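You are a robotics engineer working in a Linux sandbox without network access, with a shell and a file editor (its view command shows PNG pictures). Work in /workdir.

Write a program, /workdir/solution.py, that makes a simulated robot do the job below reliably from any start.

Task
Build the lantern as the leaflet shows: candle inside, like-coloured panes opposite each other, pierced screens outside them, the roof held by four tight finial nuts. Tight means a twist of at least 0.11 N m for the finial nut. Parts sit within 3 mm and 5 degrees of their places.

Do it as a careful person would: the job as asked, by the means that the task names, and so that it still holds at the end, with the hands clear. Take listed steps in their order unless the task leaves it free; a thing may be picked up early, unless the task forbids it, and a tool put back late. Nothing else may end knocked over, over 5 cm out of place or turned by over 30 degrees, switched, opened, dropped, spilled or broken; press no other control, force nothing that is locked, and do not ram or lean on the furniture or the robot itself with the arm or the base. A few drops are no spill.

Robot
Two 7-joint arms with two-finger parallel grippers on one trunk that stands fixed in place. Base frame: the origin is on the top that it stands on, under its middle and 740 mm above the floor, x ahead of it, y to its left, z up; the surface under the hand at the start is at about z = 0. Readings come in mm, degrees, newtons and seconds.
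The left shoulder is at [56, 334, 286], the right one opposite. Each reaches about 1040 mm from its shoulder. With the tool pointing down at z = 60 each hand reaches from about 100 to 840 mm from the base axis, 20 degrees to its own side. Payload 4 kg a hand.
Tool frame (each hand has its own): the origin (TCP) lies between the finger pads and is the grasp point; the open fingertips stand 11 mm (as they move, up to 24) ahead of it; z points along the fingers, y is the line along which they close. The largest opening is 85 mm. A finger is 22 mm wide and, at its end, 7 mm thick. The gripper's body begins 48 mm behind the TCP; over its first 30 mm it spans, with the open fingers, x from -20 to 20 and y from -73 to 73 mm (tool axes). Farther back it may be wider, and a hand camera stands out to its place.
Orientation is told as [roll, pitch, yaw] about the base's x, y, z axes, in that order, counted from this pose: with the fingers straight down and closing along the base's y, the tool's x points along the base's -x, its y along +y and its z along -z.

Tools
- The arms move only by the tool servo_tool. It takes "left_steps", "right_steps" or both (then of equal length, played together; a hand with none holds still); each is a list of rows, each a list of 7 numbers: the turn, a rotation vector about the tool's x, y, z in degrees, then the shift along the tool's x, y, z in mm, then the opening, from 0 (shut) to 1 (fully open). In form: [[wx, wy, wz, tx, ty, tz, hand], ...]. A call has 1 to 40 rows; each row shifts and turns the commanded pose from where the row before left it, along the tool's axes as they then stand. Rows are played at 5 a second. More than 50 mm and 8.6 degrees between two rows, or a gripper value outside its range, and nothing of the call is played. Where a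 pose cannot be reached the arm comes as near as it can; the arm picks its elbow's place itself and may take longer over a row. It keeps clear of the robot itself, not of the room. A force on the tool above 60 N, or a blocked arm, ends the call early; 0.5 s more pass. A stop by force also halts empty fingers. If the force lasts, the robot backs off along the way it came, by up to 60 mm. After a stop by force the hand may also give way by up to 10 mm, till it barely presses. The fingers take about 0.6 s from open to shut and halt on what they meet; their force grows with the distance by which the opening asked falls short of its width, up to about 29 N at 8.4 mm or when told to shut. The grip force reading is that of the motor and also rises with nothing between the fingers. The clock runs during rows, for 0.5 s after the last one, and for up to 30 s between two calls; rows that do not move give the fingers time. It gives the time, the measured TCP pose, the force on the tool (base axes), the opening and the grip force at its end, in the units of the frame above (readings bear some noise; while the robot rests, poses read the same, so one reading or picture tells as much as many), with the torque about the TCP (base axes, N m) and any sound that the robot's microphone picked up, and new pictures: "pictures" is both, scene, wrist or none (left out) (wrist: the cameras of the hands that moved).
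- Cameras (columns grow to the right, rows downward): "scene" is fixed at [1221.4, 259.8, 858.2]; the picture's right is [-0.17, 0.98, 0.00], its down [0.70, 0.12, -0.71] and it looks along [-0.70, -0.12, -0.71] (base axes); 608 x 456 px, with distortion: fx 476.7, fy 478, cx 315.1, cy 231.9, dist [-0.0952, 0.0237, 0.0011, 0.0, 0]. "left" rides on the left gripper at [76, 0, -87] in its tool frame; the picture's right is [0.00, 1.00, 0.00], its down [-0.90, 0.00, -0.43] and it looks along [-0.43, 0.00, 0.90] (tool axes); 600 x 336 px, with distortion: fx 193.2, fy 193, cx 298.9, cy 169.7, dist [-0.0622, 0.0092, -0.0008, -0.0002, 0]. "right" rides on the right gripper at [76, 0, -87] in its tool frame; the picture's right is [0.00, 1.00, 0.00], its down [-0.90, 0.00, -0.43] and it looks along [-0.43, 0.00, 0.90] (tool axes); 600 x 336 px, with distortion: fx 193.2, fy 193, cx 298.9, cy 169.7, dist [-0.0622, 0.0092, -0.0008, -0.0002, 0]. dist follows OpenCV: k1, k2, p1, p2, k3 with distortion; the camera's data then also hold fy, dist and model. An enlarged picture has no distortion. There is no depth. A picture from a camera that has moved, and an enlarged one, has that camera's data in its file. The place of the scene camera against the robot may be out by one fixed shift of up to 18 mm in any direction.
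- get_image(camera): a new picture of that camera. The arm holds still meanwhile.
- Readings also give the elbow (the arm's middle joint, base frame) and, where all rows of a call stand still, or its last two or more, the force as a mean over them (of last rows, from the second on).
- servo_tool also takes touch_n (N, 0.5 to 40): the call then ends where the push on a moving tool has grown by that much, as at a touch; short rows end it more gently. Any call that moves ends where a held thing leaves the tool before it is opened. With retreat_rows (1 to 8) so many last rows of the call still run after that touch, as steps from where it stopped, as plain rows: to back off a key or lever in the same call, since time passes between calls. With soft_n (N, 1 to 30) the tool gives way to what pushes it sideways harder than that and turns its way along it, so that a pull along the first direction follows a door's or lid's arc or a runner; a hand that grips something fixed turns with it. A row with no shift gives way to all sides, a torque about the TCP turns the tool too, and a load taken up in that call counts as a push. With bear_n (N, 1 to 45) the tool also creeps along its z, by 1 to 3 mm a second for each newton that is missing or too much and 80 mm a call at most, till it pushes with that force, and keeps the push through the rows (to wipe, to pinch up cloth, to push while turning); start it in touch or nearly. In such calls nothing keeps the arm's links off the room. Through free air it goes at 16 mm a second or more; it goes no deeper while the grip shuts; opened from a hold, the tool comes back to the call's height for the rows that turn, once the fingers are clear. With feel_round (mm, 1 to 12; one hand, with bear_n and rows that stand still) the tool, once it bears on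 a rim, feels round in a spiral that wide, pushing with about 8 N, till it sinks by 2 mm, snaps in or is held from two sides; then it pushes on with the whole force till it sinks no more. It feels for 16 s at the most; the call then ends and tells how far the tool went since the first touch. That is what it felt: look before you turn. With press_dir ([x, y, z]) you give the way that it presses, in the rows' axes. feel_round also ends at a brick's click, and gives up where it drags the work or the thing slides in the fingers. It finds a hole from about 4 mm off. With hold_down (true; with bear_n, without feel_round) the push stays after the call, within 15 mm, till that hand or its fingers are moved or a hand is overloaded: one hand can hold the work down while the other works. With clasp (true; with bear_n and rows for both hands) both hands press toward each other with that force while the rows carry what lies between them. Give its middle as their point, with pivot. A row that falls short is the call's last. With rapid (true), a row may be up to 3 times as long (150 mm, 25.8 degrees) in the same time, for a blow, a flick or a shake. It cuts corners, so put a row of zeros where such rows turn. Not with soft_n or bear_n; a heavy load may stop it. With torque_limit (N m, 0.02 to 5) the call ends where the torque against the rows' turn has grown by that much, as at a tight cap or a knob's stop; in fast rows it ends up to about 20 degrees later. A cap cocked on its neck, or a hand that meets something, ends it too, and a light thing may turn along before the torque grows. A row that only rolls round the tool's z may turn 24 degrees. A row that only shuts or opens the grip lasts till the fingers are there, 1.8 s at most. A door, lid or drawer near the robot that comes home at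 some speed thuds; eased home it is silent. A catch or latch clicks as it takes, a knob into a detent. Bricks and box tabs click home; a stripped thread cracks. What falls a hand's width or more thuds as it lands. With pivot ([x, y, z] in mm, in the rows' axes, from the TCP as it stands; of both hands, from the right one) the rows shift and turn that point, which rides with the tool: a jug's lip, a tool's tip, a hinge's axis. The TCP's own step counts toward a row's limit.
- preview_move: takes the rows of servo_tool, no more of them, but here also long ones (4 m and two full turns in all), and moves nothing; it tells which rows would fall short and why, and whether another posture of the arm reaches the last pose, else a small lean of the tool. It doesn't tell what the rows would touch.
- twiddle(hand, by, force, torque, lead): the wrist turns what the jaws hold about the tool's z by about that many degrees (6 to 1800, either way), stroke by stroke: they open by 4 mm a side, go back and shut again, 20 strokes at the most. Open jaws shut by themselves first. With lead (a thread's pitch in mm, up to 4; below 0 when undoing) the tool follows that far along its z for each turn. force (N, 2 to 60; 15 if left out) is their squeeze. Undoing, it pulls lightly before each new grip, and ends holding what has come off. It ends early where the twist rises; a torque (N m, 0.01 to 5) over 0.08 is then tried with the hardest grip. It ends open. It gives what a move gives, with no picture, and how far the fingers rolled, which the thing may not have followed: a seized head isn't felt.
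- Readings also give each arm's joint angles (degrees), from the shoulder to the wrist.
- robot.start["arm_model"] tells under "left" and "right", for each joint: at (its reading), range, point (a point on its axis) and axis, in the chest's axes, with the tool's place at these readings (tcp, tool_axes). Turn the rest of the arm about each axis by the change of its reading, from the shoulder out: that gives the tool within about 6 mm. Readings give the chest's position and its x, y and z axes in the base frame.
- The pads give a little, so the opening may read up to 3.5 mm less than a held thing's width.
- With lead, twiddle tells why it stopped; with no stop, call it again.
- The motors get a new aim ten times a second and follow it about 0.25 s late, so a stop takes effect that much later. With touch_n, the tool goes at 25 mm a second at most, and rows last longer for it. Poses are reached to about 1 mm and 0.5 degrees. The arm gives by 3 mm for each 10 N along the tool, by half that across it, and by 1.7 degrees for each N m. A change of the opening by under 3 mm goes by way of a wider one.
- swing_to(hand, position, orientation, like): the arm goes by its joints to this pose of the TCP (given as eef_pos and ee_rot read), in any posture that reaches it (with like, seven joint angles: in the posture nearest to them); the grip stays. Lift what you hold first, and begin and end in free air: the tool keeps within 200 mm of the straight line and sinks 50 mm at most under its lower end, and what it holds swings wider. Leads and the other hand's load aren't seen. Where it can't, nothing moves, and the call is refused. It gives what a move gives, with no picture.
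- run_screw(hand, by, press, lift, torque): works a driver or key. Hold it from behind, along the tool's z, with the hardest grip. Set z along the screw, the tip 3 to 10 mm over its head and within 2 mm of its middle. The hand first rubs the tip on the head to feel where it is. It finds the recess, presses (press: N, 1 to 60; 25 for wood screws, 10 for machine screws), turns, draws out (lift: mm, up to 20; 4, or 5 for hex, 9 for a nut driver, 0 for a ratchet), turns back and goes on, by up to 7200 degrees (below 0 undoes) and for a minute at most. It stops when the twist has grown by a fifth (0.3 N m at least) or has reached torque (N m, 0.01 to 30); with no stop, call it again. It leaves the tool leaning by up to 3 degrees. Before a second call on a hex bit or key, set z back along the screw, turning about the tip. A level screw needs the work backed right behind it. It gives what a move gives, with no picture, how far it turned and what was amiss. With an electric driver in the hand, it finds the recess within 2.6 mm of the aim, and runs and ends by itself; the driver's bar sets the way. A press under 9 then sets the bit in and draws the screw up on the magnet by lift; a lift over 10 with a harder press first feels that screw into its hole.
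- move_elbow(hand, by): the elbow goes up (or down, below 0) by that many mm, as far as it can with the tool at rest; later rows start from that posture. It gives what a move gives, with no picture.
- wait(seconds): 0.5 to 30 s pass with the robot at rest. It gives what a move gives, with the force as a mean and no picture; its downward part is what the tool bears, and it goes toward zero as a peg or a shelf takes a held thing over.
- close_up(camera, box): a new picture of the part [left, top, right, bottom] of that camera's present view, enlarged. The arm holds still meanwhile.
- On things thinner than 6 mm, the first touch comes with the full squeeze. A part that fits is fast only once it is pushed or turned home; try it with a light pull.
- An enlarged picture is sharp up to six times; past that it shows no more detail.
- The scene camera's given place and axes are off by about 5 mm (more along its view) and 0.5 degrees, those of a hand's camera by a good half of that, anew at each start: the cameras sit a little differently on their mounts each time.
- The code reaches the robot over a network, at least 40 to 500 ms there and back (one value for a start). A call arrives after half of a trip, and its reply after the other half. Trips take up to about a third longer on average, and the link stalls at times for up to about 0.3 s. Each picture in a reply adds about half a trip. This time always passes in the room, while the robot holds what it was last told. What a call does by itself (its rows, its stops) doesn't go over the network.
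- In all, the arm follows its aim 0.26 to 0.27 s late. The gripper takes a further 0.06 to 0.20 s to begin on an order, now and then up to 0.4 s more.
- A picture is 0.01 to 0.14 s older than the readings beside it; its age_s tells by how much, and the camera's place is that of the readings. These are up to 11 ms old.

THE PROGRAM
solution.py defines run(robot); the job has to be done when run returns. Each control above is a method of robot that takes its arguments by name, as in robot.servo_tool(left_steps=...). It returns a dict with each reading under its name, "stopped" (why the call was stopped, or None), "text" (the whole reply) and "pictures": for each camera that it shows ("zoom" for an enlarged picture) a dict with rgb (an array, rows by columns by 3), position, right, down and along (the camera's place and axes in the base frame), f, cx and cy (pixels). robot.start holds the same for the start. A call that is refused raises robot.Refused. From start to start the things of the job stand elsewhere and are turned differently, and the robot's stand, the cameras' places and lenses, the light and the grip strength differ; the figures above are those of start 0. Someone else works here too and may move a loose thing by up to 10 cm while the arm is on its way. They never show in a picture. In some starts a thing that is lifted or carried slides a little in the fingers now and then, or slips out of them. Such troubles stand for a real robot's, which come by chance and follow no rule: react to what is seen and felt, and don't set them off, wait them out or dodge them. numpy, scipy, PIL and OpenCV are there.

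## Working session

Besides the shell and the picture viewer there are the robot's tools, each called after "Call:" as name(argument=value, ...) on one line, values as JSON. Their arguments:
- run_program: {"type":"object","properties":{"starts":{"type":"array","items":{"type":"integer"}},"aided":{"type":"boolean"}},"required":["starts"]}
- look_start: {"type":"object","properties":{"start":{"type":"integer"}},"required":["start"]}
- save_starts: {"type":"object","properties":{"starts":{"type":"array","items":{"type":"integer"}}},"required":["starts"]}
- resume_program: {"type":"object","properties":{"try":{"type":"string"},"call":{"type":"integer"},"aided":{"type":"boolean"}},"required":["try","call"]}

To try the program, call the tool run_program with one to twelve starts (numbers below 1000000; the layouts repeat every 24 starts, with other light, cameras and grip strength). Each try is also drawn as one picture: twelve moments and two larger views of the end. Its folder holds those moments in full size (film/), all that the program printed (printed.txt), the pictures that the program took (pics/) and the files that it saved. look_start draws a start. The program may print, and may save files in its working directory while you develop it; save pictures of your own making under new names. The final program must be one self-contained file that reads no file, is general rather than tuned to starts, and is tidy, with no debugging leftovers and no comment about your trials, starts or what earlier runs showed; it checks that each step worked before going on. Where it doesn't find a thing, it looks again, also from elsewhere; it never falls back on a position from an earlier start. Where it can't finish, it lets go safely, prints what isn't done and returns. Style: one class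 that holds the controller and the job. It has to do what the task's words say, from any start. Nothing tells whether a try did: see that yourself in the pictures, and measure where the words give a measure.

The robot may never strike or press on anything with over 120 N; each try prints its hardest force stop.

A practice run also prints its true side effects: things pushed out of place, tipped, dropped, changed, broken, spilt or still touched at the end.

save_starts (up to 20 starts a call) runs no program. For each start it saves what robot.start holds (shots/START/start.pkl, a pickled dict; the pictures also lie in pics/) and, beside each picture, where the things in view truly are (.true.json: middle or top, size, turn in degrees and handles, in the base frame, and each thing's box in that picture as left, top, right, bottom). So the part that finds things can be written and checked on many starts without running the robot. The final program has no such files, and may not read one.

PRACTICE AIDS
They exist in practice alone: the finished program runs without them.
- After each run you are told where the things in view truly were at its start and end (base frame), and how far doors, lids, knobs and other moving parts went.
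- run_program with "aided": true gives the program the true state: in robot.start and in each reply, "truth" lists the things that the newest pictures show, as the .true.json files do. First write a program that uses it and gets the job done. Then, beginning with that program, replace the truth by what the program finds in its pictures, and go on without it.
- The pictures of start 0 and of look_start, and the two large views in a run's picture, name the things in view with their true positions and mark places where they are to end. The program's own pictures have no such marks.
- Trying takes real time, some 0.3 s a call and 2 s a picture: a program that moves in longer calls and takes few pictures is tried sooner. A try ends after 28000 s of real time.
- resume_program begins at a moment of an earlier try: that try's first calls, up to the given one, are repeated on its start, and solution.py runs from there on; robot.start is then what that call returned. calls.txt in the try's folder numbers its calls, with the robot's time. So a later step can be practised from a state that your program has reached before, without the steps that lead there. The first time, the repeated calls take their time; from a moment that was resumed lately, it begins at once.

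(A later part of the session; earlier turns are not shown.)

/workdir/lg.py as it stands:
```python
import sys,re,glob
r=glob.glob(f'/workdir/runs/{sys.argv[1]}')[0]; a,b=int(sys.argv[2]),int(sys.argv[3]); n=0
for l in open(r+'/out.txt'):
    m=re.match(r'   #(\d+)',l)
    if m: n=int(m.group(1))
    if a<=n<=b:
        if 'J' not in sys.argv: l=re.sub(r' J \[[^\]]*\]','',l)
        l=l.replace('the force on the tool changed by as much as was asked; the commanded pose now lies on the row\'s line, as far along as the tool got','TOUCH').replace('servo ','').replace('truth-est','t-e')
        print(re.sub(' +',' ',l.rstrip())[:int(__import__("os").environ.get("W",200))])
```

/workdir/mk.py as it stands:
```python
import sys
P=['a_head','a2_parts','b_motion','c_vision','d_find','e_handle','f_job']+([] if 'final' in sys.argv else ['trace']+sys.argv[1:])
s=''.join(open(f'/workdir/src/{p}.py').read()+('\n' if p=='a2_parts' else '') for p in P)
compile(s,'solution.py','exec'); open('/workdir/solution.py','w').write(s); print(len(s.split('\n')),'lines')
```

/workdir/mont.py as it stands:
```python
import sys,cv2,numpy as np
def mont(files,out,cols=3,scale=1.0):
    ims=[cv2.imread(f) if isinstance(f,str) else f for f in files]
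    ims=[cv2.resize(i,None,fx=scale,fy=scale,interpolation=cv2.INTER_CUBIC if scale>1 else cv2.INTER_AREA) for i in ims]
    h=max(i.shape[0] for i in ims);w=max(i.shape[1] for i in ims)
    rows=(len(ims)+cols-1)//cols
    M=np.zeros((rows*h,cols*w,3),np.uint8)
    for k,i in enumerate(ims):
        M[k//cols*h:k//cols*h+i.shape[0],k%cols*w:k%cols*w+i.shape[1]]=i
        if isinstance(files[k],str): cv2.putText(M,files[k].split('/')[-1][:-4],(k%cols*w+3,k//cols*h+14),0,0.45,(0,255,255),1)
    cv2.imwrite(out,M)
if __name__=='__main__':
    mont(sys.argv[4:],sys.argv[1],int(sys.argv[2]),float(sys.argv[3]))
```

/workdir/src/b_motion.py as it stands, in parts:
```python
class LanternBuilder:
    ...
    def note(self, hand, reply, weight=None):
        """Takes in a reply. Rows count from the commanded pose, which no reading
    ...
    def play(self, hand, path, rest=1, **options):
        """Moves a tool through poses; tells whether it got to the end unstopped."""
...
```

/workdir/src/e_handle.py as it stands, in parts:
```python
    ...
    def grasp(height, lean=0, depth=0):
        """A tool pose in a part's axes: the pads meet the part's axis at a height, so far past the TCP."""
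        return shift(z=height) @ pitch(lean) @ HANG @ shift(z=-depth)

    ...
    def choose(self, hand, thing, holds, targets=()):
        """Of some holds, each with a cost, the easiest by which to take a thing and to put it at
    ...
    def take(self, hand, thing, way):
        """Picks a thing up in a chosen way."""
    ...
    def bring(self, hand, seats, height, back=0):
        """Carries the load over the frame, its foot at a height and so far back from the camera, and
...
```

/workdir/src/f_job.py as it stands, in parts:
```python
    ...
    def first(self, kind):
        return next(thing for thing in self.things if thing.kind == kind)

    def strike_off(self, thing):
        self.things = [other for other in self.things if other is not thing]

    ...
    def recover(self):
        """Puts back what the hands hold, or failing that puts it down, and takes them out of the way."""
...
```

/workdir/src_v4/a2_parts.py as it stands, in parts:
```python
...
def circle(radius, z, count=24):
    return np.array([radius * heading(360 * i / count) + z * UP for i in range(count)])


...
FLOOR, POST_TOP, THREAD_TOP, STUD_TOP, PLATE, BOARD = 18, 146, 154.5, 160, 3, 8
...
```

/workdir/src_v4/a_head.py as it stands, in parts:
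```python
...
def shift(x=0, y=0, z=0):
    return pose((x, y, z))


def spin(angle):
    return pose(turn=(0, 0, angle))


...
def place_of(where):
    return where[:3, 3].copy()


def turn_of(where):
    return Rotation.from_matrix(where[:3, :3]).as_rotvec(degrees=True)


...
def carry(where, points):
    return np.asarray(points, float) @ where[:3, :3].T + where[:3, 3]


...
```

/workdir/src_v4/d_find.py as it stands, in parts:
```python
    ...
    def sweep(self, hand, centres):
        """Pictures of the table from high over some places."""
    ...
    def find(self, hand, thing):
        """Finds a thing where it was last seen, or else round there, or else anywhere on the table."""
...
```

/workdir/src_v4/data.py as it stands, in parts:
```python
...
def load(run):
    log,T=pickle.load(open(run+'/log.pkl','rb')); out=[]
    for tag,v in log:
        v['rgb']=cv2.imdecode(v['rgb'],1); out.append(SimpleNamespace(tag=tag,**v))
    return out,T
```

Call:
run_program(starts=[48,49,50,51,52,53,54,55,56,57,58,59])

```text
start 48: the program ran to its end; ended at 1713 s after 471 calls; force stops 0; side effects: none; picture: runs/025_start48/film.png
truly, at the start (base frame, mm): lantern frame middle [372.0, 148.0, 80.0], turned -17.0 degrees; pierced screen middle [281.0, -242.0, 70.0], turned -42.0 degrees; pierced screen middle [316.0, -203.0, 70.0], turned -42.0 degrees; pierced screen middle [351.0, -164.0, 70.0], turned -42.0 degrees; pierced screen middle [386.0, -126.0, 70.0], turned -42.0 degrees; orange pane middle [185.0, -154.0, 70.0], turned -42.0 degrees; purple pane middle [220.0, -115.0, 70.0], turned -42.0 degrees; orange pane middle [255.0, -77.0, 70.0], turned -42.0 degrees; purple pane middle [290.0, -38.0, 70.0], turned -42.0 degrees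; pillar candle middle [726.0, 308.0, 51.0], turned -8.0 degrees; lantern roof middle [572.0, 276.0, 48.0], turned -139.0 degrees; finial nut middle [558.0, 141.0, 15.0], turned 70.0 degrees; finial nut middle [603.0, 2.0, 15.0], turned -34.0 degrees; finial nut middle [755.0, 163.0, 23.0], turned 25.0 degrees; finial nut middle [785.0, 102.0, 15.0], turned 142.0 degrees; lantern sheet board middle [286.0, -139.0, 15.0], turned 48.0 degrees
truly, at the end (base frame, mm): lantern frame middle [372.0, 149.0, 80.0], turned -17.0 degrees; pierced screen middle [389.0, 204.0, 80.0], turned 163.0 degrees; pierced screen middle [428.0, 132.0, 80.0], turned -107.0 degrees; pierced screen middle [355.0, 95.0, 80.0], turned 163.0 degrees; pierced screen middle [317.0, 167.0, 80.0], turned -107.0 degrees; orange pane middle [421.0, 134.0, 80.0], turned -107.0 degrees; purple pane middle [387.0, 198.0, 80.0], turned 163.0 degrees; orange pane middle [324.0, 164.0, 80.0], turned -107.0 degrees; purple pane middle [357.0, 101.0, 80.0], turned 163.0 degrees; pillar candle middle [372.0, 150.0, 61.0], turned -59.0 degrees; lantern roof middle [373.0, 149.0, 186.0], turned -107.0 degrees; finial nut middle [337.0, 217.0, 164.0], turned 85.0 degrees; finial nut middle [408.0, 82.0, 164.0], turned -29.0 degrees; finial nut middle [305.0, 114.0, 164.0], turned -8.0 degrees; finial nut middle [440.0, 185.0, 164.0], turned -137.0 degrees; lantern leaflet middle [498.0, 502.0, 133.0], turned 52.0 degrees
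The lantern is built. 471 calls

start 49: the program ran to its end; ended at 1789 s after 526 calls; force stops 0; side effects: none; picture: runs/025_start49/film.png
truly, at the start (base frame, mm): lantern frame middle [374.0, 62.0, 80.0], turned 142.0 degrees; pierced screen middle [269.0, -240.0, 70.0], turned -45.0 degrees; pierced screen middle [306.0, -203.0, 70.0], turned -45.0 degrees; pierced screen middle [343.0, -166.0, 70.0], turned -45.0 degrees; pierced screen middle [380.0, -129.0, 70.0], turned -45.0 degrees; orange pane middle [178.0, -147.0, 70.0], turned -45.0 degrees; purple pane middle [215.0, -110.0, 70.0], turned -45.0 degrees; orange pane middle [252.0, -74.0, 70.0], turned -45.0 degrees; purple pane middle [289.0, -37.0, 70.0], turned -45.0 degrees; pillar candle middle [724.0, 387.0, 43.0], turned 26.0 degrees; lantern roof middle [584.0, 252.0, 48.0], turned -139.0 degrees; finial nut middle [621.0, 148.0, 23.0], turned -164.0 degrees; finial nut middle [777.0, 107.0, 10.0], turned 125.0 degrees; finial nut middle [720.0, 251.0, 23.0], turned 136.0 degrees; finial nut middle [831.0, 285.0, 15.0], turned -144.0 degrees; lantern sheet board middle [279.0, -138.0, 15.0], turned 45.0 degrees
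truly, at the end (base frame, mm): lantern frame middle [374.0, 62.0, 80.0], turned 143.0 degrees; pierced screen middle [408.0, 108.0, 80.0], turned -37.0 degrees; pierced screen middle [420.0, 26.0, 80.0], turned -127.0 degrees; pierced screen middle [339.0, 16.0, 80.0], turned -37.0 degrees; pierced screen middle [328.0, 97.0, 80.0], turned -127.0 degrees; orange pane middle [414.0, 30.0, 80.0], turned -127.0 degrees; purple pane middle [404.0, 102.0, 80.0], turned -37.0 degrees; orange pane middle [333.0, 93.0, 80.0], turned -127.0 degrees; purple pane middle [342.0, 21.0, 80.0], turned -37.0 degrees; pillar candle middle [372.0, 62.0, 61.0], turned 39.0 degrees; lantern roof middle [373.0, 62.0, 186.0], turned -127.0 degrees; finial nut middle [363.0, 137.0, 164.0], turned -158.0 degrees; finial nut middle [298.0, 51.0, 164.0], turned -172.0 degrees; finial nut middle [384.0, -14.0, 164.0], turned 116.0 degrees; finial nut middle [449.0, 72.0, 164.0], turned -161.0 degrees; lantern leaflet middle [487.0, 484.0, 133.0], turned 36.0 degrees
TROUBLE 250 the roof slipped out of the fingers
TROUBLE 393 the nut slipped out of the fingers
TROUBLE 404 the nut has been moved
The lantern is built. 526 calls

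start 50: the program ran to its end; ended at 1592 s after 413 calls; force stops 0; side effects: none; picture: runs/025_start50/film.png
truly, at the start (base frame, mm): lantern frame middle [361.0, 145.0, 80.0], turned -149.0 degrees; pierced screen middle [255.0, -233.0, 70.0], turned -53.0 degrees; pierced screen middle [296.0, -201.0, 70.0], turned -53.0 degrees; pierced screen middle [338.0, -170.0, 70.0], turned -53.0 degrees; pierced screen middle [379.0, -138.0, 70.0], turned -53.0 degrees; orange pane middle [177.0, -129.0, 70.0], turned -53.0 degrees; purple pane middle [218.0, -97.0, 70.0], turned -53.0 degrees; orange pane middle [260.0, -66.0, 70.0], turned -53.0 degrees; purple pane middle [301.0, -34.0, 70.0], turned -53.0 degrees; pillar candle middle [692.0, 426.0, 22.0], turned -42.0 degrees; lantern roof middle [562.0, 237.0, 48.0], turned -131.0 degrees; finial nut middle [717.0, 60.0, 15.0], turned 168.0 degrees; finial nut middle [700.0, 132.0, 23.0], turned -173.0 degrees; finial nut middle [689.0, 225.0, 23.0], turned -125.0 degrees; finial nut middle [786.0, 129.0, 15.0], turned -117.0 degrees; lantern sheet board middle [278.0, -133.0, 15.0], turned 37.0 degrees
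truly, at the end (base frame, mm): lantern frame middle [360.0, 145.0, 80.0], turned -150.0 degrees; pierced screen middle [410.0, 174.0, 80.0], turned -60.0 degrees; pierced screen middle [389.0, 95.0, 80.0], turned -150.0 degrees; pierced screen middle [310.0, 116.0, 80.0], turned -60.0 degrees; pierced screen middle [332.0, 195.0, 80.0], turned -150.0 degrees; orange pane middle [385.0, 101.0, 80.0], turned -150.0 degrees; purple pane middle [405.0, 170.0, 80.0], turned -60.0 degrees; orange pane middle [335.0, 189.0, 80.0], turned -150.0 degrees; purple pane middle [317.0, 120.0, 80.0], turned -60.0 degrees; pillar candle middle [361.0, 145.0, 61.0], turned -104.0 degrees; lantern roof middle [362.0, 145.0, 186.0], turned -150.0 degrees; finial nut middle [286.0, 165.0, 164.0], turned 138.0 degrees; finial nut middle [341.0, 71.0, 164.0], turned 176.0 degrees; finial nut middle [380.0, 219.0, 164.0], turned -134.0 degrees; finial nut middle [434.0, 126.0, 164.0], turned -119.0 degrees; lantern leaflet middle [469.0, 519.0, 133.0], turned 37.0 degrees
The lantern is built. 413 calls

start 51: the program ran to its end; ended at 673 s after 304 calls; force stops 0; side effects: none; picture: runs/025_start51/film.png
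truly, at the start (base frame, mm): lantern frame middle [503.0, -29.0, 80.0], turned -153.0 degrees; pierced screen middle [266.0, -231.0, 70.0], turned -45.0 degrees; pierced screen middle [303.0, -194.0, 70.0], turned -45.0 degrees; pierced screen middle [340.0, -158.0, 70.0], turned -45.0 degrees; pierced screen middle [376.0, -121.0, 70.0], turned -45.0 degrees; orange pane middle [175.0, -138.0, 70.0], turned -45.0 degrees; purple pane middle [212.0, -101.0, 70.0], turned -45.0 degrees; orange pane middle [249.0, -65.0, 70.0], turned -45.0 degrees; purple pane middle [285.0, -28.0, 70.0], turned -45.0 degrees; pillar candle middle [746.0, 437.0, 22.0], turned -59.0 degrees; lantern roof middle [587.0, 257.0, 48.0], turned -143.0 degrees; finial nut middle [470.0, 160.0, 15.0], turned -19.0 degrees; finial nut middle [658.0, 118.0, 23.0], turned 50.0 degrees; finial nut middle [763.0, 170.0, 23.0], turned 95.0 degrees; finial nut middle [711.0, 268.0, 23.0], turned 108.0 degrees; lantern sheet board middle [276.0, -129.0, 15.0], turned 45.0 degrees
truly, at the end (base frame, mm): lantern frame middle [503.0, -29.0, 80.0], turned -153.0 degrees; pierced screen middle [530.0, -81.0, 80.0], turned -153.0 degrees; pierced screen middle [342.0, -148.0, 31.0], turned -50.0 degrees; pierced screen middle [452.0, -55.0, 80.0], turned -63.0 degrees; pierced screen middle [477.0, 23.0, 80.0], turned -153.0 degrees; orange pane middle [527.0, -74.0, 80.0], turned -153.0 degrees; purple pane middle [548.0, -6.0, 80.0], turned -63.0 degrees; orange pane middle [480.0, 17.0, 80.0], turned -153.0 degrees; purple pane middle [459.0, -52.0, 80.0], turned -63.0 degrees; pillar candle middle [503.0, -28.0, 61.0], turned -18.0 degrees; lantern roof middle [587.0, 257.0, 48.0], turned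 -143.0 degrees; finial nut middle [470.0, 160.0, 15.0], turned -19.0 degrees; finial nut middle [658.0, 118.0, 23.0], turned 50.0 degrees; finial nut middle [763.0, 170.0, 23.0], turned 95.0 degrees; finial nut middle [711.0, 268.0, 23.0], turned 108.0 degrees; lantern leaflet middle [514.0, 493.0, 133.0], turned 44.0 degrees
TROUBLE 205 the screen slipped out of the fingers
TROUBLE 245 the fingers missed the screen
TROUBLE 256 the fingers missed the screen
TROUBLE 268 the fingers missed the screen
TROUBLE 279 the fingers missed the screen
TROUBLE 290 the fingers missed the screen
TROUBLE 301 the fingers missed the screen
Not done: screen 4, the roof, nut 1, tightening nut 1, nut 2, tightening nut 2, nut 3, tightening nut 3, nut 4, tightening nut 4 304 calls

start 52: the program ran to its end; ended at 1661 s after 431 calls; force stops 0; side effects: none; picture: runs/025_start52/film.png
truly, at the start (base frame, mm): lantern frame middle [355.0, 122.0, 80.0], turned -1.0 degrees; pierced screen middle [226.0, -207.0, 70.0], turned -41.0 degrees; pierced screen middle [260.0, -167.0, 70.0], turned -41.0 degrees; pierced screen middle [294.0, -128.0, 70.0], turned -41.0 degrees; pierced screen middle [328.0, -89.0, 70.0], turned -41.0 degrees; orange pane middle [129.0, -120.0, 70.0], turned -41.0 degrees; purple pane middle [163.0, -81.0, 70.0], turned -41.0 degrees; orange pane middle [197.0, -42.0, 70.0], turned -41.0 degrees; purple pane middle [231.0, -3.0, 70.0], turned -41.0 degrees; pillar candle middle [747.0, 410.0, 22.0], turned 129.0 degrees; lantern roof middle [535.0, 264.0, 48.0], turned 14.0 degrees; finial nut middle [500.0, -19.0, 15.0], turned -126.0 degrees; finial nut middle [695.0, 93.0, 15.0], turned -139.0 degrees; finial nut middle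 [676.0, 198.0, 23.0], turned 17.0 degrees; finial nut middle [757.0, 177.0, 15.0], turned 29.0 degrees; lantern leaflet middle [417.0, 527.0, 133.0], turned 47.0 degrees
truly, at the end (base frame, mm): lantern frame middle [354.0, 121.0, 80.0], turned -1.0 degrees; pierced screen middle [355.0, 179.0, 80.0], turned 178.0 degrees; pierced screen middle [413.0, 120.0, 80.0], turned -91.0 degrees; pierced screen middle [353.0, 63.0, 80.0], turned 178.0 degrees; pierced screen middle [296.0, 123.0, 80.0], turned -92.0 degrees; purple pane middle [353.0, 70.0, 80.0], turned 179.0 degrees; pillar candle middle [354.0, 121.0, 61.0], turned 98.0 degrees; lantern roof middle [354.0, 120.0, 186.0], turned -1.0 degrees; finial nut middle [302.0, 177.0, 164.0], turned -100.0 degrees; finial nut middle [299.0, 69.0, 164.0], turned 175.0 degrees; finial nut middle [407.0, 66.0, 164.0], turned 0.0 degrees; finial nut middle [410.0, 174.0, 164.0], turned 25.0 degrees; lantern leaflet middle [417.0, 527.0, 133.0], turned 47.0 degrees; lantern roof board middle [602.0, 280.0, 4.0], turned 43.0 degrees
TROUBLE 298 the fingers missed the nut
The lantern is built. 431 calls

start 53: the program ran to its end; ended at 1565 s after 415 calls; force stops 0; side effects: none; picture: runs/025_start53/film.png
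truly, at the start (base frame, mm): lantern frame middle [422.0, 49.0, 80.0], turned -104.0 degrees; pierced screen middle [187.0, -180.0, 70.0], turned -43.0 degrees; pierced screen middle [223.0, -142.0, 70.0], turned -43.0 degrees; pierced screen middle [259.0, -104.0, 70.0], turned -43.0 degrees; pierced screen middle [294.0, -67.0, 70.0], turned -43.0 degrees; orange pane middle [93.0, -90.0, 70.0], turned -43.0 degrees; purple pane middle [129.0, -52.0, 70.0], turned -43.0 degrees; orange pane middle [165.0, -15.0, 70.0], turned -43.0 degrees; purple pane middle [200.0, 23.0, 70.0], turned -43.0 degrees; pillar candle middle [563.0, 416.0, 51.0], turned -158.0 degrees; lantern roof middle [502.0, 304.0, 48.0], turned -135.0 degrees; finial nut middle [549.0, 115.0, 11.0], turned 137.0 degrees; finial nut middle [622.0, 177.0, 23.0], turned 38.0 degrees; finial nut middle [682.0, 162.0, 15.0], turned 119.0 degrees; finial nut middle [716.0, 376.0, 15.0], turned -36.0 degrees; lantern roof board middle [569.0, 293.0, 4.0], turned 45.0 degrees
truly, at the end (base frame, mm): lantern frame middle [421.0, 50.0, 80.0], turned -103.0 degrees; pierced screen middle [435.0, 107.0, 80.0], turned 167.0 degrees; pierced screen middle [477.0, 37.0, 80.0], turned -104.0 degrees; pierced screen middle [408.0, -6.0, 80.0], turned 167.0 degrees; pierced screen middle [364.0, 64.0, 80.0], turned -103.0 degrees; orange pane middle [470.0, 38.0, 80.0], turned -103.0 degrees; purple pane middle [410.0, 1.0, 80.0], turned 167.0 degrees; pillar candle middle [420.0, 50.0, 61.0], turned 159.0 degrees; lantern roof middle [421.0, 50.0, 186.0], turned -103.0 degrees; finial nut middle [381.0, 115.0, 164.0], turned -140.0 degrees; finial nut middle [461.0, -15.0, 164.0], turned 27.0 degrees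; finial nut middle [356.0, 10.0, 164.0], turned 68.0 degrees; finial nut middle [486.0, 90.0, 164.0], turned -18.0 degrees; lantern leaflet middle [404.0, 594.0, 133.0], turned 34.0 degrees; lantern roof board middle [569.0, 293.0, 4.0], turned 45.0 degrees
The lantern is built. 415 calls

start 54: the program ran to its end; ended at 1725 s after 431 calls; force stops 0; side effects: none; picture: runs/025_start54/film.png
truly, at the start (base frame, mm): lantern frame middle [373.0, 111.0, 80.0], turned -161.0 degrees; pierced screen middle [254.0, -237.0, 70.0], turned -50.0 degrees; pierced screen middle [294.0, -204.0, 70.0], turned -50.0 degrees; pierced screen middle [334.0, -171.0, 70.0], turned -50.0 degrees; pierced screen middle [375.0, -138.0, 70.0], turned -50.0 degrees; orange pane middle [172.0, -136.0, 70.0], turned -50.0 degrees; purple pane middle [212.0, -103.0, 70.0], turned -50.0 degrees; orange pane middle [252.0, -70.0, 70.0], turned -50.0 degrees; purple pane middle [293.0, -37.0, 70.0], turned -50.0 degrees; pillar candle middle [760.0, 387.0, 22.0], turned 130.0 degrees; lantern roof middle [618.0, 260.0, 48.0], turned 42.0 degrees; finial nut middle [605.0, 0.0, 15.0], turned 13.0 degrees; finial nut middle [681.0, 149.0, 23.0], turned -136.0 degrees; finial nut middle [769.0, 135.0, 15.0], turned 133.0 degrees; finial nut middle [847.0, 166.0, 15.0], turned 94.0 degrees; lantern sheet board middle [274.0, -137.0, 15.0], turned 40.0 degrees
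truly, at the end (base frame, mm): lantern frame middle [372.0, 111.0, 80.0], turned -161.0 degrees; pierced screen middle [427.0, 130.0, 80.0], turned -71.0 degrees; pierced screen middle [391.0, 56.0, 80.0], turned -161.0 degrees; pierced screen middle [316.0, 93.0, 80.0], turned -71.0 degrees; pierced screen middle [353.0, 167.0, 80.0], turned -161.0 degrees; orange pane middle [389.0, 63.0, 80.0], turned -161.0 degrees; purple pane middle [420.0, 128.0, 80.0], turned -71.0 degrees; orange pane middle [356.0, 159.0, 80.0], turned -161.0 degrees; purple pane middle [324.0, 96.0, 80.0], turned -71.0 degrees; pillar candle middle [371.0, 111.0, 61.0], turned -152.0 degrees; lantern roof middle [373.0, 111.0, 186.0], turned 18.0 degrees; finial nut middle [406.0, 180.0, 164.0], turned 10.0 degrees; finial nut middle [338.0, 43.0, 164.0], turned -149.0 degrees; finial nut middle [303.0, 145.0, 164.0], turned 166.0 degrees; finial nut middle [440.0, 77.0, 164.0], turned 54.0 degrees; lantern leaflet middle [471.0, 487.0, 133.0], turned 57.0 degrees
The lantern is built. 431 calls

start 55: the program ran to its end; ended at 1615 s after 421 calls; force stops 0; side effects: none; picture: runs/025_start55/film.png
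truly, at the start (base frame, mm): lantern frame middle [453.0, 42.0, 80.0], turned 18.0 degrees; pierced screen middle [222.0, -191.0, 70.0], turned -48.0 degrees; pierced screen middle [261.0, -156.0, 70.0], turned -48.0 degrees; pierced screen middle [300.0, -121.0, 70.0], turned -48.0 degrees; pierced screen middle [338.0, -86.0, 70.0], turned -48.0 degrees; orange pane middle [136.0, -94.0, 70.0], turned -48.0 degrees; purple pane middle [175.0, -59.0, 70.0], turned -48.0 degrees; orange pane middle [214.0, -24.0, 70.0], turned -48.0 degrees; purple pane middle [252.0, 11.0, 70.0], turned -48.0 degrees; pillar candle middle [695.0, 452.0, 22.0], turned -40.0 degrees; lantern roof middle [538.0, 273.0, 48.0], turned -136.0 degrees; finial nut middle [618.0, 91.0, 23.0], turned 24.0 degrees; finial nut middle [637.0, 143.0, 23.0], turned 173.0 degrees; finial nut middle [654.0, 233.0, 23.0], turned 24.0 degrees; finial nut middle [775.0, 326.0, 15.0], turned -1.0 degrees; lantern leaflet middle [463.0, 523.0, 133.0], turned 44.0 degrees
truly, at the end (base frame, mm): lantern frame middle [455.0, 42.0, 80.0], turned 20.0 degrees; pierced screen middle [509.0, 61.0, 80.0], turned -70.0 degrees; pierced screen middle [475.0, -13.0, 80.0], turned -160.0 degrees; pierced screen middle [400.0, 21.0, 80.0], turned -70.0 degrees; pierced screen middle [434.0, 96.0, 80.0], turned -160.0 degrees; orange pane middle [472.0, -5.0, 80.0], turned -160.0 degrees; purple pane middle [503.0, 59.0, 80.0], turned -70.0 degrees; purple pane middle [407.0, 24.0, 80.0], turned -70.0 degrees; pillar candle middle [454.0, 43.0, 61.0], turned 10.0 degrees; lantern roof middle [455.0, 41.0, 186.0], turned -160.0 degrees; finial nut middle [422.0, -27.0, 164.0], turned 25.0 degrees; finial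 nut middle [385.0, 74.0, 164.0], turned 170.0 degrees; finial nut middle [487.0, 111.0, 164.0], turned 1.0 degrees; finial nut middle [524.0, 10.0, 164.0], turned -60.0 degrees; lantern leaflet middle [463.0, 523.0, 133.0], turned 44.0 degrees; lantern roof board middle [605.0, 262.0, 4.0], turned 44.0 degrees
The lantern is built. 421 calls

start 56: the program ran to its end; ended at 1531 s after 410 calls; force stops 0; side effects: none; picture: runs/025_start56/film.png
truly, at the start (base frame, mm): lantern frame middle [453.0, 92.0, 80.0], turned -133.0 degrees; pierced screen middle [230.0, -208.0, 70.0], turned -42.0 degrees; pierced screen middle [265.0, -169.0, 70.0], turned -42.0 degrees; pierced screen middle [300.0, -131.0, 70.0], turned -42.0 degrees; pierced screen middle [334.0, -92.0, 70.0], turned -42.0 degrees; orange pane middle [134.0, -120.0, 70.0], turned -42.0 degrees; purple pane middle [169.0, -81.0, 70.0], turned -42.0 degrees; orange pane middle [204.0, -43.0, 70.0], turned -42.0 degrees; purple pane middle [239.0, -4.0, 70.0], turned -42.0 degrees; pillar candle middle [720.0, 445.0, 22.0], turned 135.0 degrees; lantern roof middle [543.0, 302.0, 48.0], turned -134.0 degrees; finial nut middle [534.0, -25.0, 15.0], turned 72.0 degrees; finial nut middle [700.0, 122.0, 15.0], turned 17.0 degrees; finial nut middle [676.0, 249.0, 23.0], turned -148.0 degrees; finial nut middle [756.0, 167.0, 15.0], turned -146.0 degrees; lantern leaflet middle [436.0, 523.0, 133.0], turned 51.0 degrees
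truly, at the end (base frame, mm): lantern frame middle [452.0, 92.0, 80.0], turned -132.0 degrees; pierced screen middle [490.0, 135.0, 80.0], turned -42.0 degrees; pierced screen middle [494.0, 54.0, 80.0], turned -132.0 degrees; pierced screen middle [412.0, 49.0, 80.0], turned -43.0 degrees; pierced screen middle [410.0, 132.0, 80.0], turned -133.0 degrees; orange pane middle [490.0, 58.0, 80.0], turned -132.0 degrees; purple pane middle [486.0, 131.0, 80.0], turned -42.0 degrees; purple pane middle [418.0, 55.0, 80.0], turned -42.0 degrees; pillar candle middle [452.0, 92.0, 61.0], turned 128.0 degrees; lantern roof middle [453.0, 93.0, 186.0], turned -132.0 degrees; finial nut middle [448.0, 169.0, 164.0], turned 83.0 degrees; finial nut middle [376.0, 89.0, 164.0], turned 30.0 degrees; finial nut middle [455.0, 16.0, 164.0], turned -155.0 degrees; finial nut middle [528.0, 96.0, 164.0], turned -144.0 degrees; lantern leaflet middle [436.0, 523.0, 133.0], turned 51.0 degrees; lantern roof board middle [611.0, 293.0, 4.0], turned 46.0 degrees
The lantern is built. 410 calls

start 57: the program ran to its end; ended at 1566 s after 412 calls; force stops 0; side effects: none; picture: runs/025_start57/film.png
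truly, at the start (base frame, mm): lantern frame middle [506.0, -20.0, 80.0], turned -11.0 degrees; pierced screen middle [254.0, -242.0, 70.0], turned -52.0 degrees; pierced screen middle [294.0, -210.0, 70.0], turned -52.0 degrees; pierced screen middle [335.0, -178.0, 70.0], turned -52.0 degrees; pierced screen middle [376.0, -146.0, 70.0], turned -52.0 degrees; orange pane middle [174.0, -140.0, 70.0], turned -52.0 degrees; purple pane middle [215.0, -107.0, 70.0], turned -52.0 degrees; orange pane middle [256.0, -75.0, 70.0], turned -52.0 degrees; purple pane middle [296.0, -43.0, 70.0], turned -52.0 degrees; pillar candle middle [742.0, 395.0, 22.0], turned 136.0 degrees; lantern roof middle [574.0, 243.0, 48.0], turned -133.0 degrees; finial nut middle [454.0, 120.0, 15.0], turned -116.0 degrees; finial nut middle [687.0, 38.0, 15.0], turned -175.0 degrees; finial nut middle [734.0, 164.0, 23.0], turned -133.0 degrees; finial nut middle [795.0, 224.0, 23.0], turned 80.0 degrees; lantern roof board middle [642.0, 235.0, 4.0], turned 47.0 degrees
truly, at the end (base frame, mm): lantern frame middle [505.0, -20.0, 80.0], turned -12.0 degrees; pierced screen middle [517.0, 37.0, 80.0], turned 168.0 degrees; pierced screen middle [562.0, -32.0, 80.0], turned -102.0 degrees; pierced screen middle [493.0, -77.0, 80.0], turned 168.0 degrees; pierced screen middle [449.0, -7.0, 80.0], turned -102.0 degrees; orange pane middle [555.0, -31.0, 80.0], turned -102.0 degrees; purple pane middle [516.0, 31.0, 80.0], turned 168.0 degrees; orange pane middle [456.0, -9.0, 80.0], turned -102.0 degrees; purple pane middle [495.0, -69.0, 80.0], turned 168.0 degrees; lantern roof middle [506.0, -20.0, 186.0], turned -102.0 degrees; finial nut middle [464.0, 44.0, 164.0], turned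 109.0 degrees; finial nut middle [547.0, -84.0, 164.0], turned -173.0 degrees; finial nut middle [441.0, -61.0, 164.0], turned 129.0 degrees; finial nut middle [569.0, 22.0, 164.0], turned 131.0 degrees; lantern leaflet middle [479.0, 512.0, 133.0], turned 39.0 degrees; lantern sheet board middle [272.0, -145.0, 15.0], turned 38.0 degrees
The lantern is built. 412 calls

start 58: the program ran to its end; ended at 1854 s after 570 calls; force stops 0; side effects: none; picture: runs/025_start58/film.png
truly, at the start (base frame, mm): lantern frame middle [454.0, 39.0, 80.0], turned 145.0 degrees; pierced screen middle [264.0, -245.0, 70.0], turned -41.0 degrees; pierced screen middle [298.0, -205.0, 70.0], turned -41.0 degrees; pierced screen middle [332.0, -166.0, 70.0], turned -41.0 degrees; pierced screen middle [366.0, -126.0, 70.0], turned -41.0 degrees; orange pane middle [166.0, -160.0, 70.0], turned -41.0 degrees; purple pane middle [200.0, -120.0, 70.0], turned -41.0 degrees; orange pane middle [234.0, -81.0, 70.0], turned -41.0 degrees; purple pane middle [268.0, -41.0, 70.0], turned -41.0 degrees; pillar candle middle [720.0, 356.0, 51.0], turned -126.0 degrees; lantern roof middle [565.0, 255.0, 48.0], turned 56.0 degrees; finial nut middle [560.0, -17.0, 15.0], turned 152.0 degrees; finial nut middle [734.0, 139.0, 23.0], turned -97.0 degrees; finial nut middle [786.0, 199.0, 23.0], turned -1.0 degrees; finial nut middle [829.0, 243.0, 23.0], turned 52.0 degrees; lantern leaflet middle [452.0, 467.0, 133.0], turned 45.0 degrees
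truly, at the end (base frame, mm): lantern frame middle [452.0, 40.0, 80.0], turned 145.0 degrees; pierced screen middle [499.0, 6.0, 80.0], turned -125.0 degrees; pierced screen middle [418.0, -7.0, 80.0], turned -35.0 degrees; pierced screen middle [405.0, 73.0, 80.0], turned -125.0 degrees; purple pane middle [423.0, -1.0, 80.0], turned -35.0 degrees; pillar candle middle [452.0, 39.0, 61.0], turned -100.0 degrees; lantern roof middle [453.0, 40.0, 186.0], turned 55.0 degrees; finial nut middle [439.0, 115.0, 164.0], turned -125.0 degrees; finial nut middle [465.0, -35.0, 164.0], turned 172.0 degrees; finial nut middle [377.0, 26.0, 164.0], turned 15.0 degrees; finial nut middle [527.0, 53.0, 164.0], turned 178.0 degrees; lantern leaflet middle [452.0, 467.0, 133.0], turned 45.0 degrees; lantern sheet board middle [264.0, -146.0, 15.0], turned 49.0 degrees
TROUBLE 327 the nut slipped out of the fingers
TROUBLE 371 the nut has been moved
TROUBLE 453 the nut slipped out of the fingers
TROUBLE 501 the nut slipped out of the fingers
The lantern is built. 570 calls

start 59: the program ran to its end; ended at 1732 s after 511 calls; force stops 0; side effects: none; picture: runs/025_start59/film.png
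truly, at the start (base frame, mm): lantern frame middle [477.0, 0.0, 80.0], turned -57.0 degrees; pierced screen middle [271.0, -237.0, 70.0], turned -38.0 degrees; pierced screen middle [303.0, -196.0, 70.0], turned -38.0 degrees; pierced screen middle [336.0, -155.0, 70.0], turned -38.0 degrees; pierced screen middle [368.0, -115.0, 70.0], turned -38.0 degrees; orange pane middle [170.0, -155.0, 70.0], turned -38.0 degrees; purple pane middle [202.0, -115.0, 70.0], turned -38.0 degrees; orange pane middle [234.0, -74.0, 70.0], turned -38.0 degrees; purple pane middle [267.0, -33.0, 70.0], turned -38.0 degrees; pillar candle middle [682.0, 301.0, 51.0], turned -158.0 degrees; lantern roof middle [565.0, 209.0, 48.0], turned 168.0 degrees; finial nut middle [619.0, -20.0, 15.0], turned -18.0 degrees; finial nut middle [734.0, 68.0, 10.0], turned 158.0 degrees; finial nut middle [835.0, 185.0, 15.0], turned -86.0 degrees; finial nut middle [756.0, 251.0, 23.0], turned 143.0 degrees; lantern leaflet middle [482.0, 512.0, 133.0], turned 40.0 degrees
truly, at the end (base frame, mm): lantern frame middle [477.0, 0.0, 80.0], turned -57.0 degrees; pierced screen middle [526.0, 32.0, 80.0], turned -57.0 degrees; pierced screen middle [509.0, -49.0, 80.0], turned -147.0 degrees; pierced screen middle [429.0, -31.0, 80.0], turned -57.0 degrees; pierced screen middle [446.0, 49.0, 80.0], turned -147.0 degrees; orange pane middle [505.0, -42.0, 80.0], turned -147.0 degrees; purple pane middle [520.0, 28.0, 80.0], turned -57.0 degrees; purple pane middle [434.0, -27.0, 80.0], turned -57.0 degrees; pillar candle middle [476.0, 1.0, 61.0], turned -146.0 degrees; lantern roof middle [476.0, 0.0, 186.0], turned 123.0 degrees; finial nut middle [493.0, 75.0, 164.0], turned -53.0 degrees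; finial nut middle [403.0, 16.0, 164.0], turned 159.0 degrees; finial nut middle [552.0, -16.0, 164.0], turned -122.0 degrees; finial nut middle [461.0, -75.0, 164.0], turned 135.0 degrees; lantern leaflet middle [482.0, 512.0, 133.0], turned 40.0 degrees; lantern sheet board middle [268.0, -137.0, 15.0], turned 51.0 degrees
TROUBLE 259 the nut slipped out of the fingers
TROUBLE 336 the fingers missed the nut
The lantern is built. 511 calls
```

```bash
cd /workdir; grep -c "leant" runs/025*/out.txt | grep -v ":0"; grep -h "hardest" runs/025*/out.txt | tail -2 | cut -c1-250; W=200 python3 lg.py 025_start51 196 246 | grep -v "^ match"; python3 show.py 025_start51 3 0.7 207 209 211 238 240 242 2>&1 | tail -1; ls runs/025_start51/film
```

```text
 #196 439s r [452.6, -54.7, 196.1] [0.1, 0.0, -63.1] o 0.0 F [0.5, -0.4, -0.1]
 probe 0.3
STEP set_sheet ['screen', 180] # 196 cpu 30
 #197 443s r [236.9, -231.5, 207.4] [0.1, 0.0, -150.7] o 84.6 F [0.6, -0.3, 0.2]
 inspect right screen True [ 301.7 -195.6 8. ] y134.8 t0.0
 choose screen ('take tw72 lean0 hold', '[ 0. 0. 105.] y180.0 t180.0', False) 0.0s
 #199 448s r [302.3, -196.0, 173.8] [-0.1, 0.2, -45.2] o 26.0 F [0.0, -0.7, 0.5]
 confirm screen True [-0.3 0.2 0. ]
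 #201 449s r [301.8, -195.3, 166.7] [0.0, 0.2, -45.2] o 26.0 F [0.0, -0.7, -0.1]
 #202 453s r [302.0, -194.9, 113.7] [0.0, 0.2, -45.2] o 26.0 F [0.6, -0.4, 1.0]
 #203 455s r [302.5, -194.5, 113.8] [0.3, 0.2, -45.2] o 2.5 F [2.4, 0.4, 0.0]
 #204 456s r [301.4, -195.5, 133.7] [0.4, 0.2, -45.3] o 2.5 F [2.4, 1.3, 0.3]
 #205 459s r [318.9, -186.1, 307.4] [-0.2, 0.1, -65.3] o 0.2 F [-0.2, 0.2, 0.1] stopped in row 7 (right hand): the held thing left the tool; the commanded pose is now the measured one
screen 3: the screen slipped out of the fingers
 #206 460s l [438.1, 399.9, 375.0] [0.2, 0.0, 179.9] o 74.8 F [0.2, 0.3, -0.9]
 #207 465s r [341.7, -370.6, 376.7] [-0.2, 0.0, -179.9] o 0.2 F [-0.6, 0.2, 0.2]
STEP set_sheet ['screen', 180] # 207 cpu 32
 #208 467s r [234.8, -232.7, 206.2] [0.1, 0.0, -150.6] o 84.7 F [-0.1, -0.7, -0.2]
 inspect right screen False [ 301.4 -195.4 8. ] y-45.2 t0.0
STEP sweep ['right'] # 209 cpu 32
 #210 470s r [333.9, -213.0, 385.1] [0.1, -0.1, -157.0] o 84.7 F [-0.1, -0.4, 0.9]
 #212 472s r [265.8, -147.4, 383.6] [0.0, -0.1, -138.4] o 84.7 F [-0.3, 0.4, 0.6]
 #214 474s r [216.7, -198.5, 383.3] [0.1, 0.2, -140.2] o 84.7 F [-0.7, -0.4, -0.1]
 #216 477s r [268.5, -283.4, 383.9] [-0.2, 0.0, -167.3] o 84.7 F [-0.6, 0.4, 0.1]
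 #218 480s r [197.1, -263.2, 208.8] [0.0, -0.1, -154.3] o 84.7 F [-0.6, -0.2, 0.2]
 inspect right screen True [ 263.4 -233.3 8. ] y-45.3 t0.0
 choose screen ('take tw73 lean0 hold', '[ 0. 0. 105.] y180.0 t180.0', False) 0.0s
 #220 485s r [262.8, -233.9, 172.9] [-0.1, -0.2, -45.6] o 26.2 F [0.4, 0.0, 0.0]
 confirm screen True [ 0. -0. 0.]
 #222 486s r [263.2, -233.6, 165.2] [-0.1, -0.2, -45.1] o 26.2 F [1.3, -0.8, 0.0]
 #223 490s r [263.6, -233.3, 113.1] [-0.1, -0.2, -45.1] o 26.2 F [-0.5, 0.6, -0.1]
 #224 492s r [264.1, -232.6, 113.2] [0.3, 0.0, -45.4] o 2.4 F [1.9, 1.5, -0.6]
 #225 493s r [263.4, -232.9, 133.0] [0.2, 0.0, -45.3] o 2.4 F [1.4, 0.4, -0.4]
 #226 498s r [529.9, -81.0, 300.9] [0.0, -0.3, -153.0] o 2.4 F [0.3, -0.3, -0.1]
 confirm frame True [-0.4 -0.3 0. ]
 #228 500s r [529.9, -80.8, 279.3] [0.0, -0.3, -153.0] o 2.4 F [-0.2, -0.2, -0.6]
 #229 507s r [529.2, -81.8, 234.1] [-0.1, -0.1, -152.9] o 2.4 F [-0.2, -0.2, -0.9]
 lower -5.1
 #230 511s r [529.2, -81.3, 168.3] [-0.1, -0.1, -152.9] o 2.4 F [0.2, 0.0, -0.9]
 #231 513s r [529.2, -81.3, 168.3] [-0.1, -0.1, -152.9] o 14.1 F [-0.8, 0.4, -0.6]
 #232 515s r [529.9, -80.9, 220.5] [-0.1, 0.0, -152.9] o 14.1 F [-0.6, 1.0, -0.1]
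 #233 516s r [529.3, -81.1, 219.8] [-0.1, 0.0, -152.9] o 0.0 F [-0.1, -0.5, 0.2]
 #234 519s r [528.6, -81.8, 174.2] [-0.1, 0.0, -152.9] o 0.0 F [0.3, -0.3, 0.1]
 #235 522s r [529.1, -80.8, 165.6] [-0.1, 0.0, -152.9] o 0.0 F [-0.1, 0.3, 0.7] stopped in row 9 (right hand): TOUCH
 #236 523s r [527.8, -81.8, 195.0] [-0.1, 0.0, -152.9] o 0.0 F [0.4, -0.7, -0.4]
 probe 0.1
STEP set_sheet ['screen', 270] # 236 cpu 35
 #237 526s r [197.9, -262.6, 209.2] [0.1, 0.0, -154.1] o 85.3 F [-0.3, 0.2, -0.4]
 inspect right screen True [ 261.3 -227.1 8. ] y134.5 t0.0
 choose screen ('take tw71 lean0 hold', '[ 0. 0. 105.] y180.0 t180.0', False) 0.0s
 #239 531s r [262.2, -227.8, 174.2] [0.1, -0.1, -45.8] o 26.7 F [0.3, 0.3, 0.0]
 confirm screen True [-3.4 1.4 0. ]
 #241 533s r [257.8, -225.6, 165.6] [0.1, -0.1, -45.3] o 26.7 F [0.1, 0.3, -0.2]
 #242 536s r [257.7, -225.7, 114.5] [0.1, 0.0, -45.4] o 26.7 F [-0.2, 0.0, -0.1]
 #243 538s r [257.8, -225.7, 114.6] [0.1, 0.0, -45.4] o 0.0 F [0.4, 0.8, 0.7]
 #244 540s r [257.8, -225.7, 114.5] [0.1, 0.0, -45.4] o 25.8 F [1.4, -1.0, 0.4]
 #245 542s r [257.3, -226.2, 173.6] [0.2, 0.0, -45.3] o 25.8 F [-1.5, -0.7, 0.5]
screen 4: the fingers missed the screen
 #246 544s l [438.2, 399.9, 375.0] [0.2, 0.0, 179.9] o 74.8 F [-0.3, -0.6, -0.1]
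00_0s.png
01_26s.png
02_58s.png
03_87s.png
04_113s.png
05_157s.png
06_218s.png
07_274s.png
08_351s.png
09_439s.png
10_575s.png
11_673s.png
```

View /workdir/runs/025_start51/film.png

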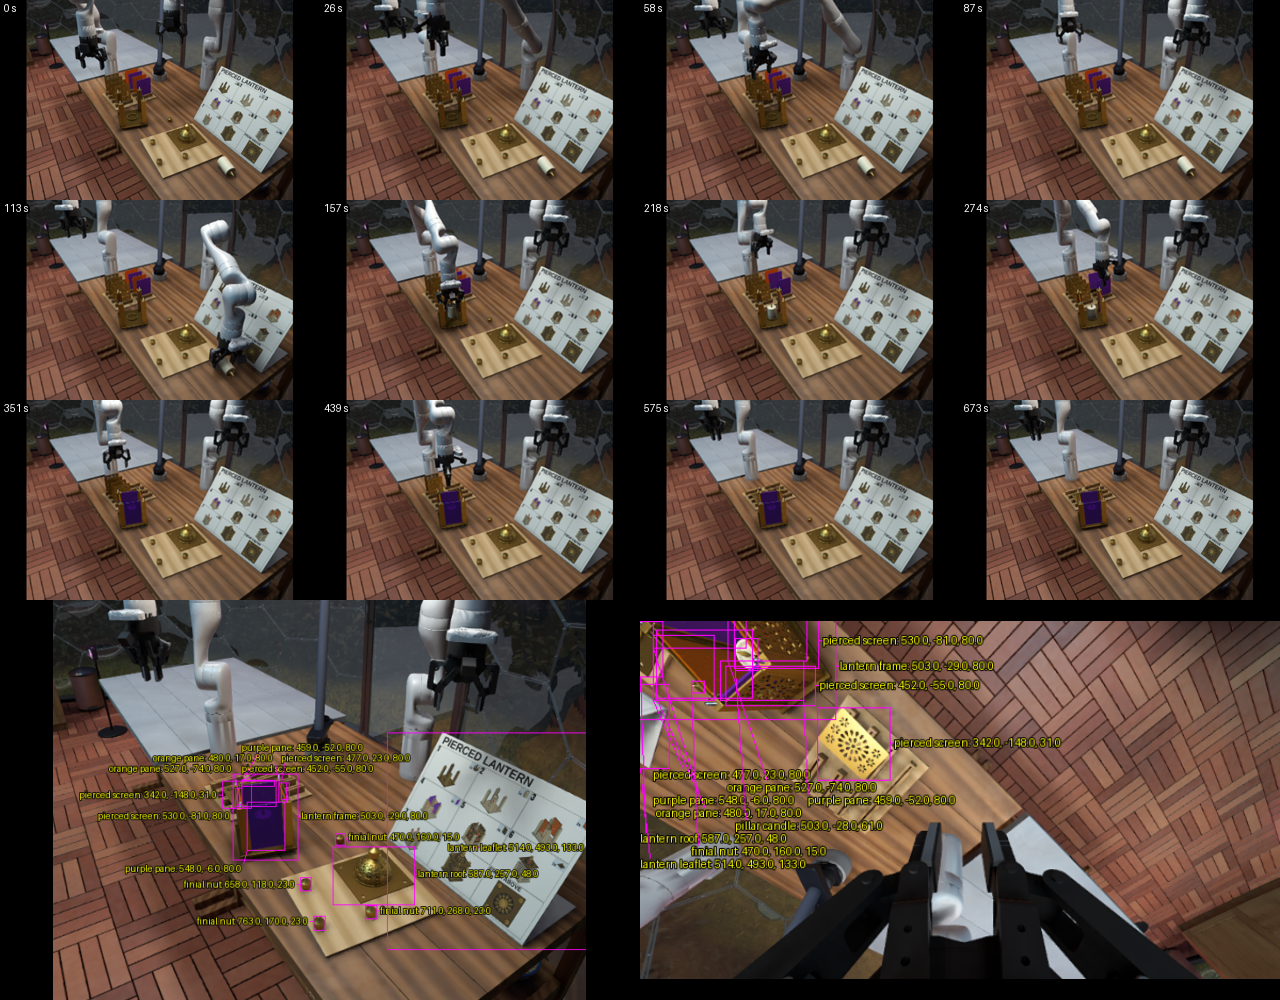

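```bash
cd /workdir && grep -h "match #.* \(screen\|orange pane\|purple pane\)" runs/025*/out.txt | awk '{k=$3; v=($3=="screen")?$4:$5; print k, int(v*10)/10}' | sort | uniq -c; grep "match" runs/025_start51/out.txt | tail -14 | head -6
cat > src/x_drop.py <<'E'
class _Exp(_Dev):
    def steps(s):
        S = list(super().steps())
        s.rng = np.random.default_rng(int(abs(s.robot.start['left_eef_pos'][0]) * 100 + s.robot.start['pictures']['left']['f'] * 1000))
        drop = s.rng.choice(8, 3, replace=False)
        return [S[0], *[(n, partial(s.drop, *f.args) if i in drop else f) for i, (n, f) in enumerate(S[2:3 + max(drop)])]]
    def drop(s, kind, side):
        sheet, hand = s.first(kind), 'right'
        seats = [spin(side) @ shift(0, 57.9 if kind == "screen" else 50.8, FLOOR) @ spin(angle) for angle in (0, 180)]
        s.find(hand, sheet); s.take(hand, sheet, s.choose(hand, sheet, [(s.grasp(105), 0)]))
        def follow(hand, path):
            k = s.rng.integers(2, len(path)); steps = [inv(a) @ b for a, b in zip(path, path[1:k + 3])]
            rows = [[*turn_of(t).tolist(), *place_of(t).tolist(), 0.0 if i < k - 2 else 0.1] for i, t in enumerate(steps)]
            s.note(hand, s.robot.servo_tool(right_steps=rows)); s.load[hand] = None; s.k = (k, len(path)); raise KeyError
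        s.follow = follow
        try: s.bring(hand, seats, 195)
        except KeyError: pass
        del s.follow
        s.strike_off(sheet); s.opening[hand] = 85
        s.note(hand, s.robot.wait(seconds=1.0)); s.play(hand, [], rest=3); s.play(hand, [], rest=1)
        rack = s.first('rack'); mid = (place_of(rack.pose) + place_of(s.frame.pose)) / 2
        s.sweep(hand, mid + circle(90, 0, 4))
        known = getattr(s, 'known', [])
        for t in s.view.truth:
            if kind in t['name'] and t['tilt'] > 3 and not any(norm(np.subtract(t['centre'], c)) < 3 for c in known):
                known.append(t['centre']); print('DROP', s.robot.n, kind, s.k, 'rack', carry(inv(rack.pose), t['centre']), 'frame', carry(inv(s.frame.pose), t['centre'])[:2], 'tilt', t['tilt'], t.get('foot_top_z'), file=_OUT)
        s.known = known
    def build(s):
        for n, f in s.steps():
            try: f()
            except RuntimeError as e: print(n, e, file=_OUT); s.recover(); break
E
python3 mk.py x_drop
```

```text
      3 orange 0.5
     13 orange 0.6
     10 orange 0.7
      7 orange 0.8
     15 orange 0.9
      3 purple 0.5
      4 purple 0.6
     15 purple 0.7
     16 purple 0.8
     10 purple 0.9
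      3 screen 0.3
     11 screen 0.4
     18 screen 0.5
     28 screen 0.6
     23 screen 0.7
     25 screen 0.8
      1 screen 0.9
     match #221 screen 0.84 [ 263.6 -233.2    8. ] y-45.2 t0.0
     match #227 frame 0.60 [503.1 -29.6   0. ] y27.1 t0.0
     match #238 screen 0.56 [ 261.3 -227.1    8. ] y134.5 t0.0
     match #240 screen 0.33 [ 257.9 -225.6    8. ] y-45.3 t0.0
     match #249 screen 0.63 [ 251.8 -219.5    8. ] y-45.6 t0.0
     match #251 screen 0.49 [ 251.6 -218.7    8. ] y134.3 t0.0
1272 lines
```

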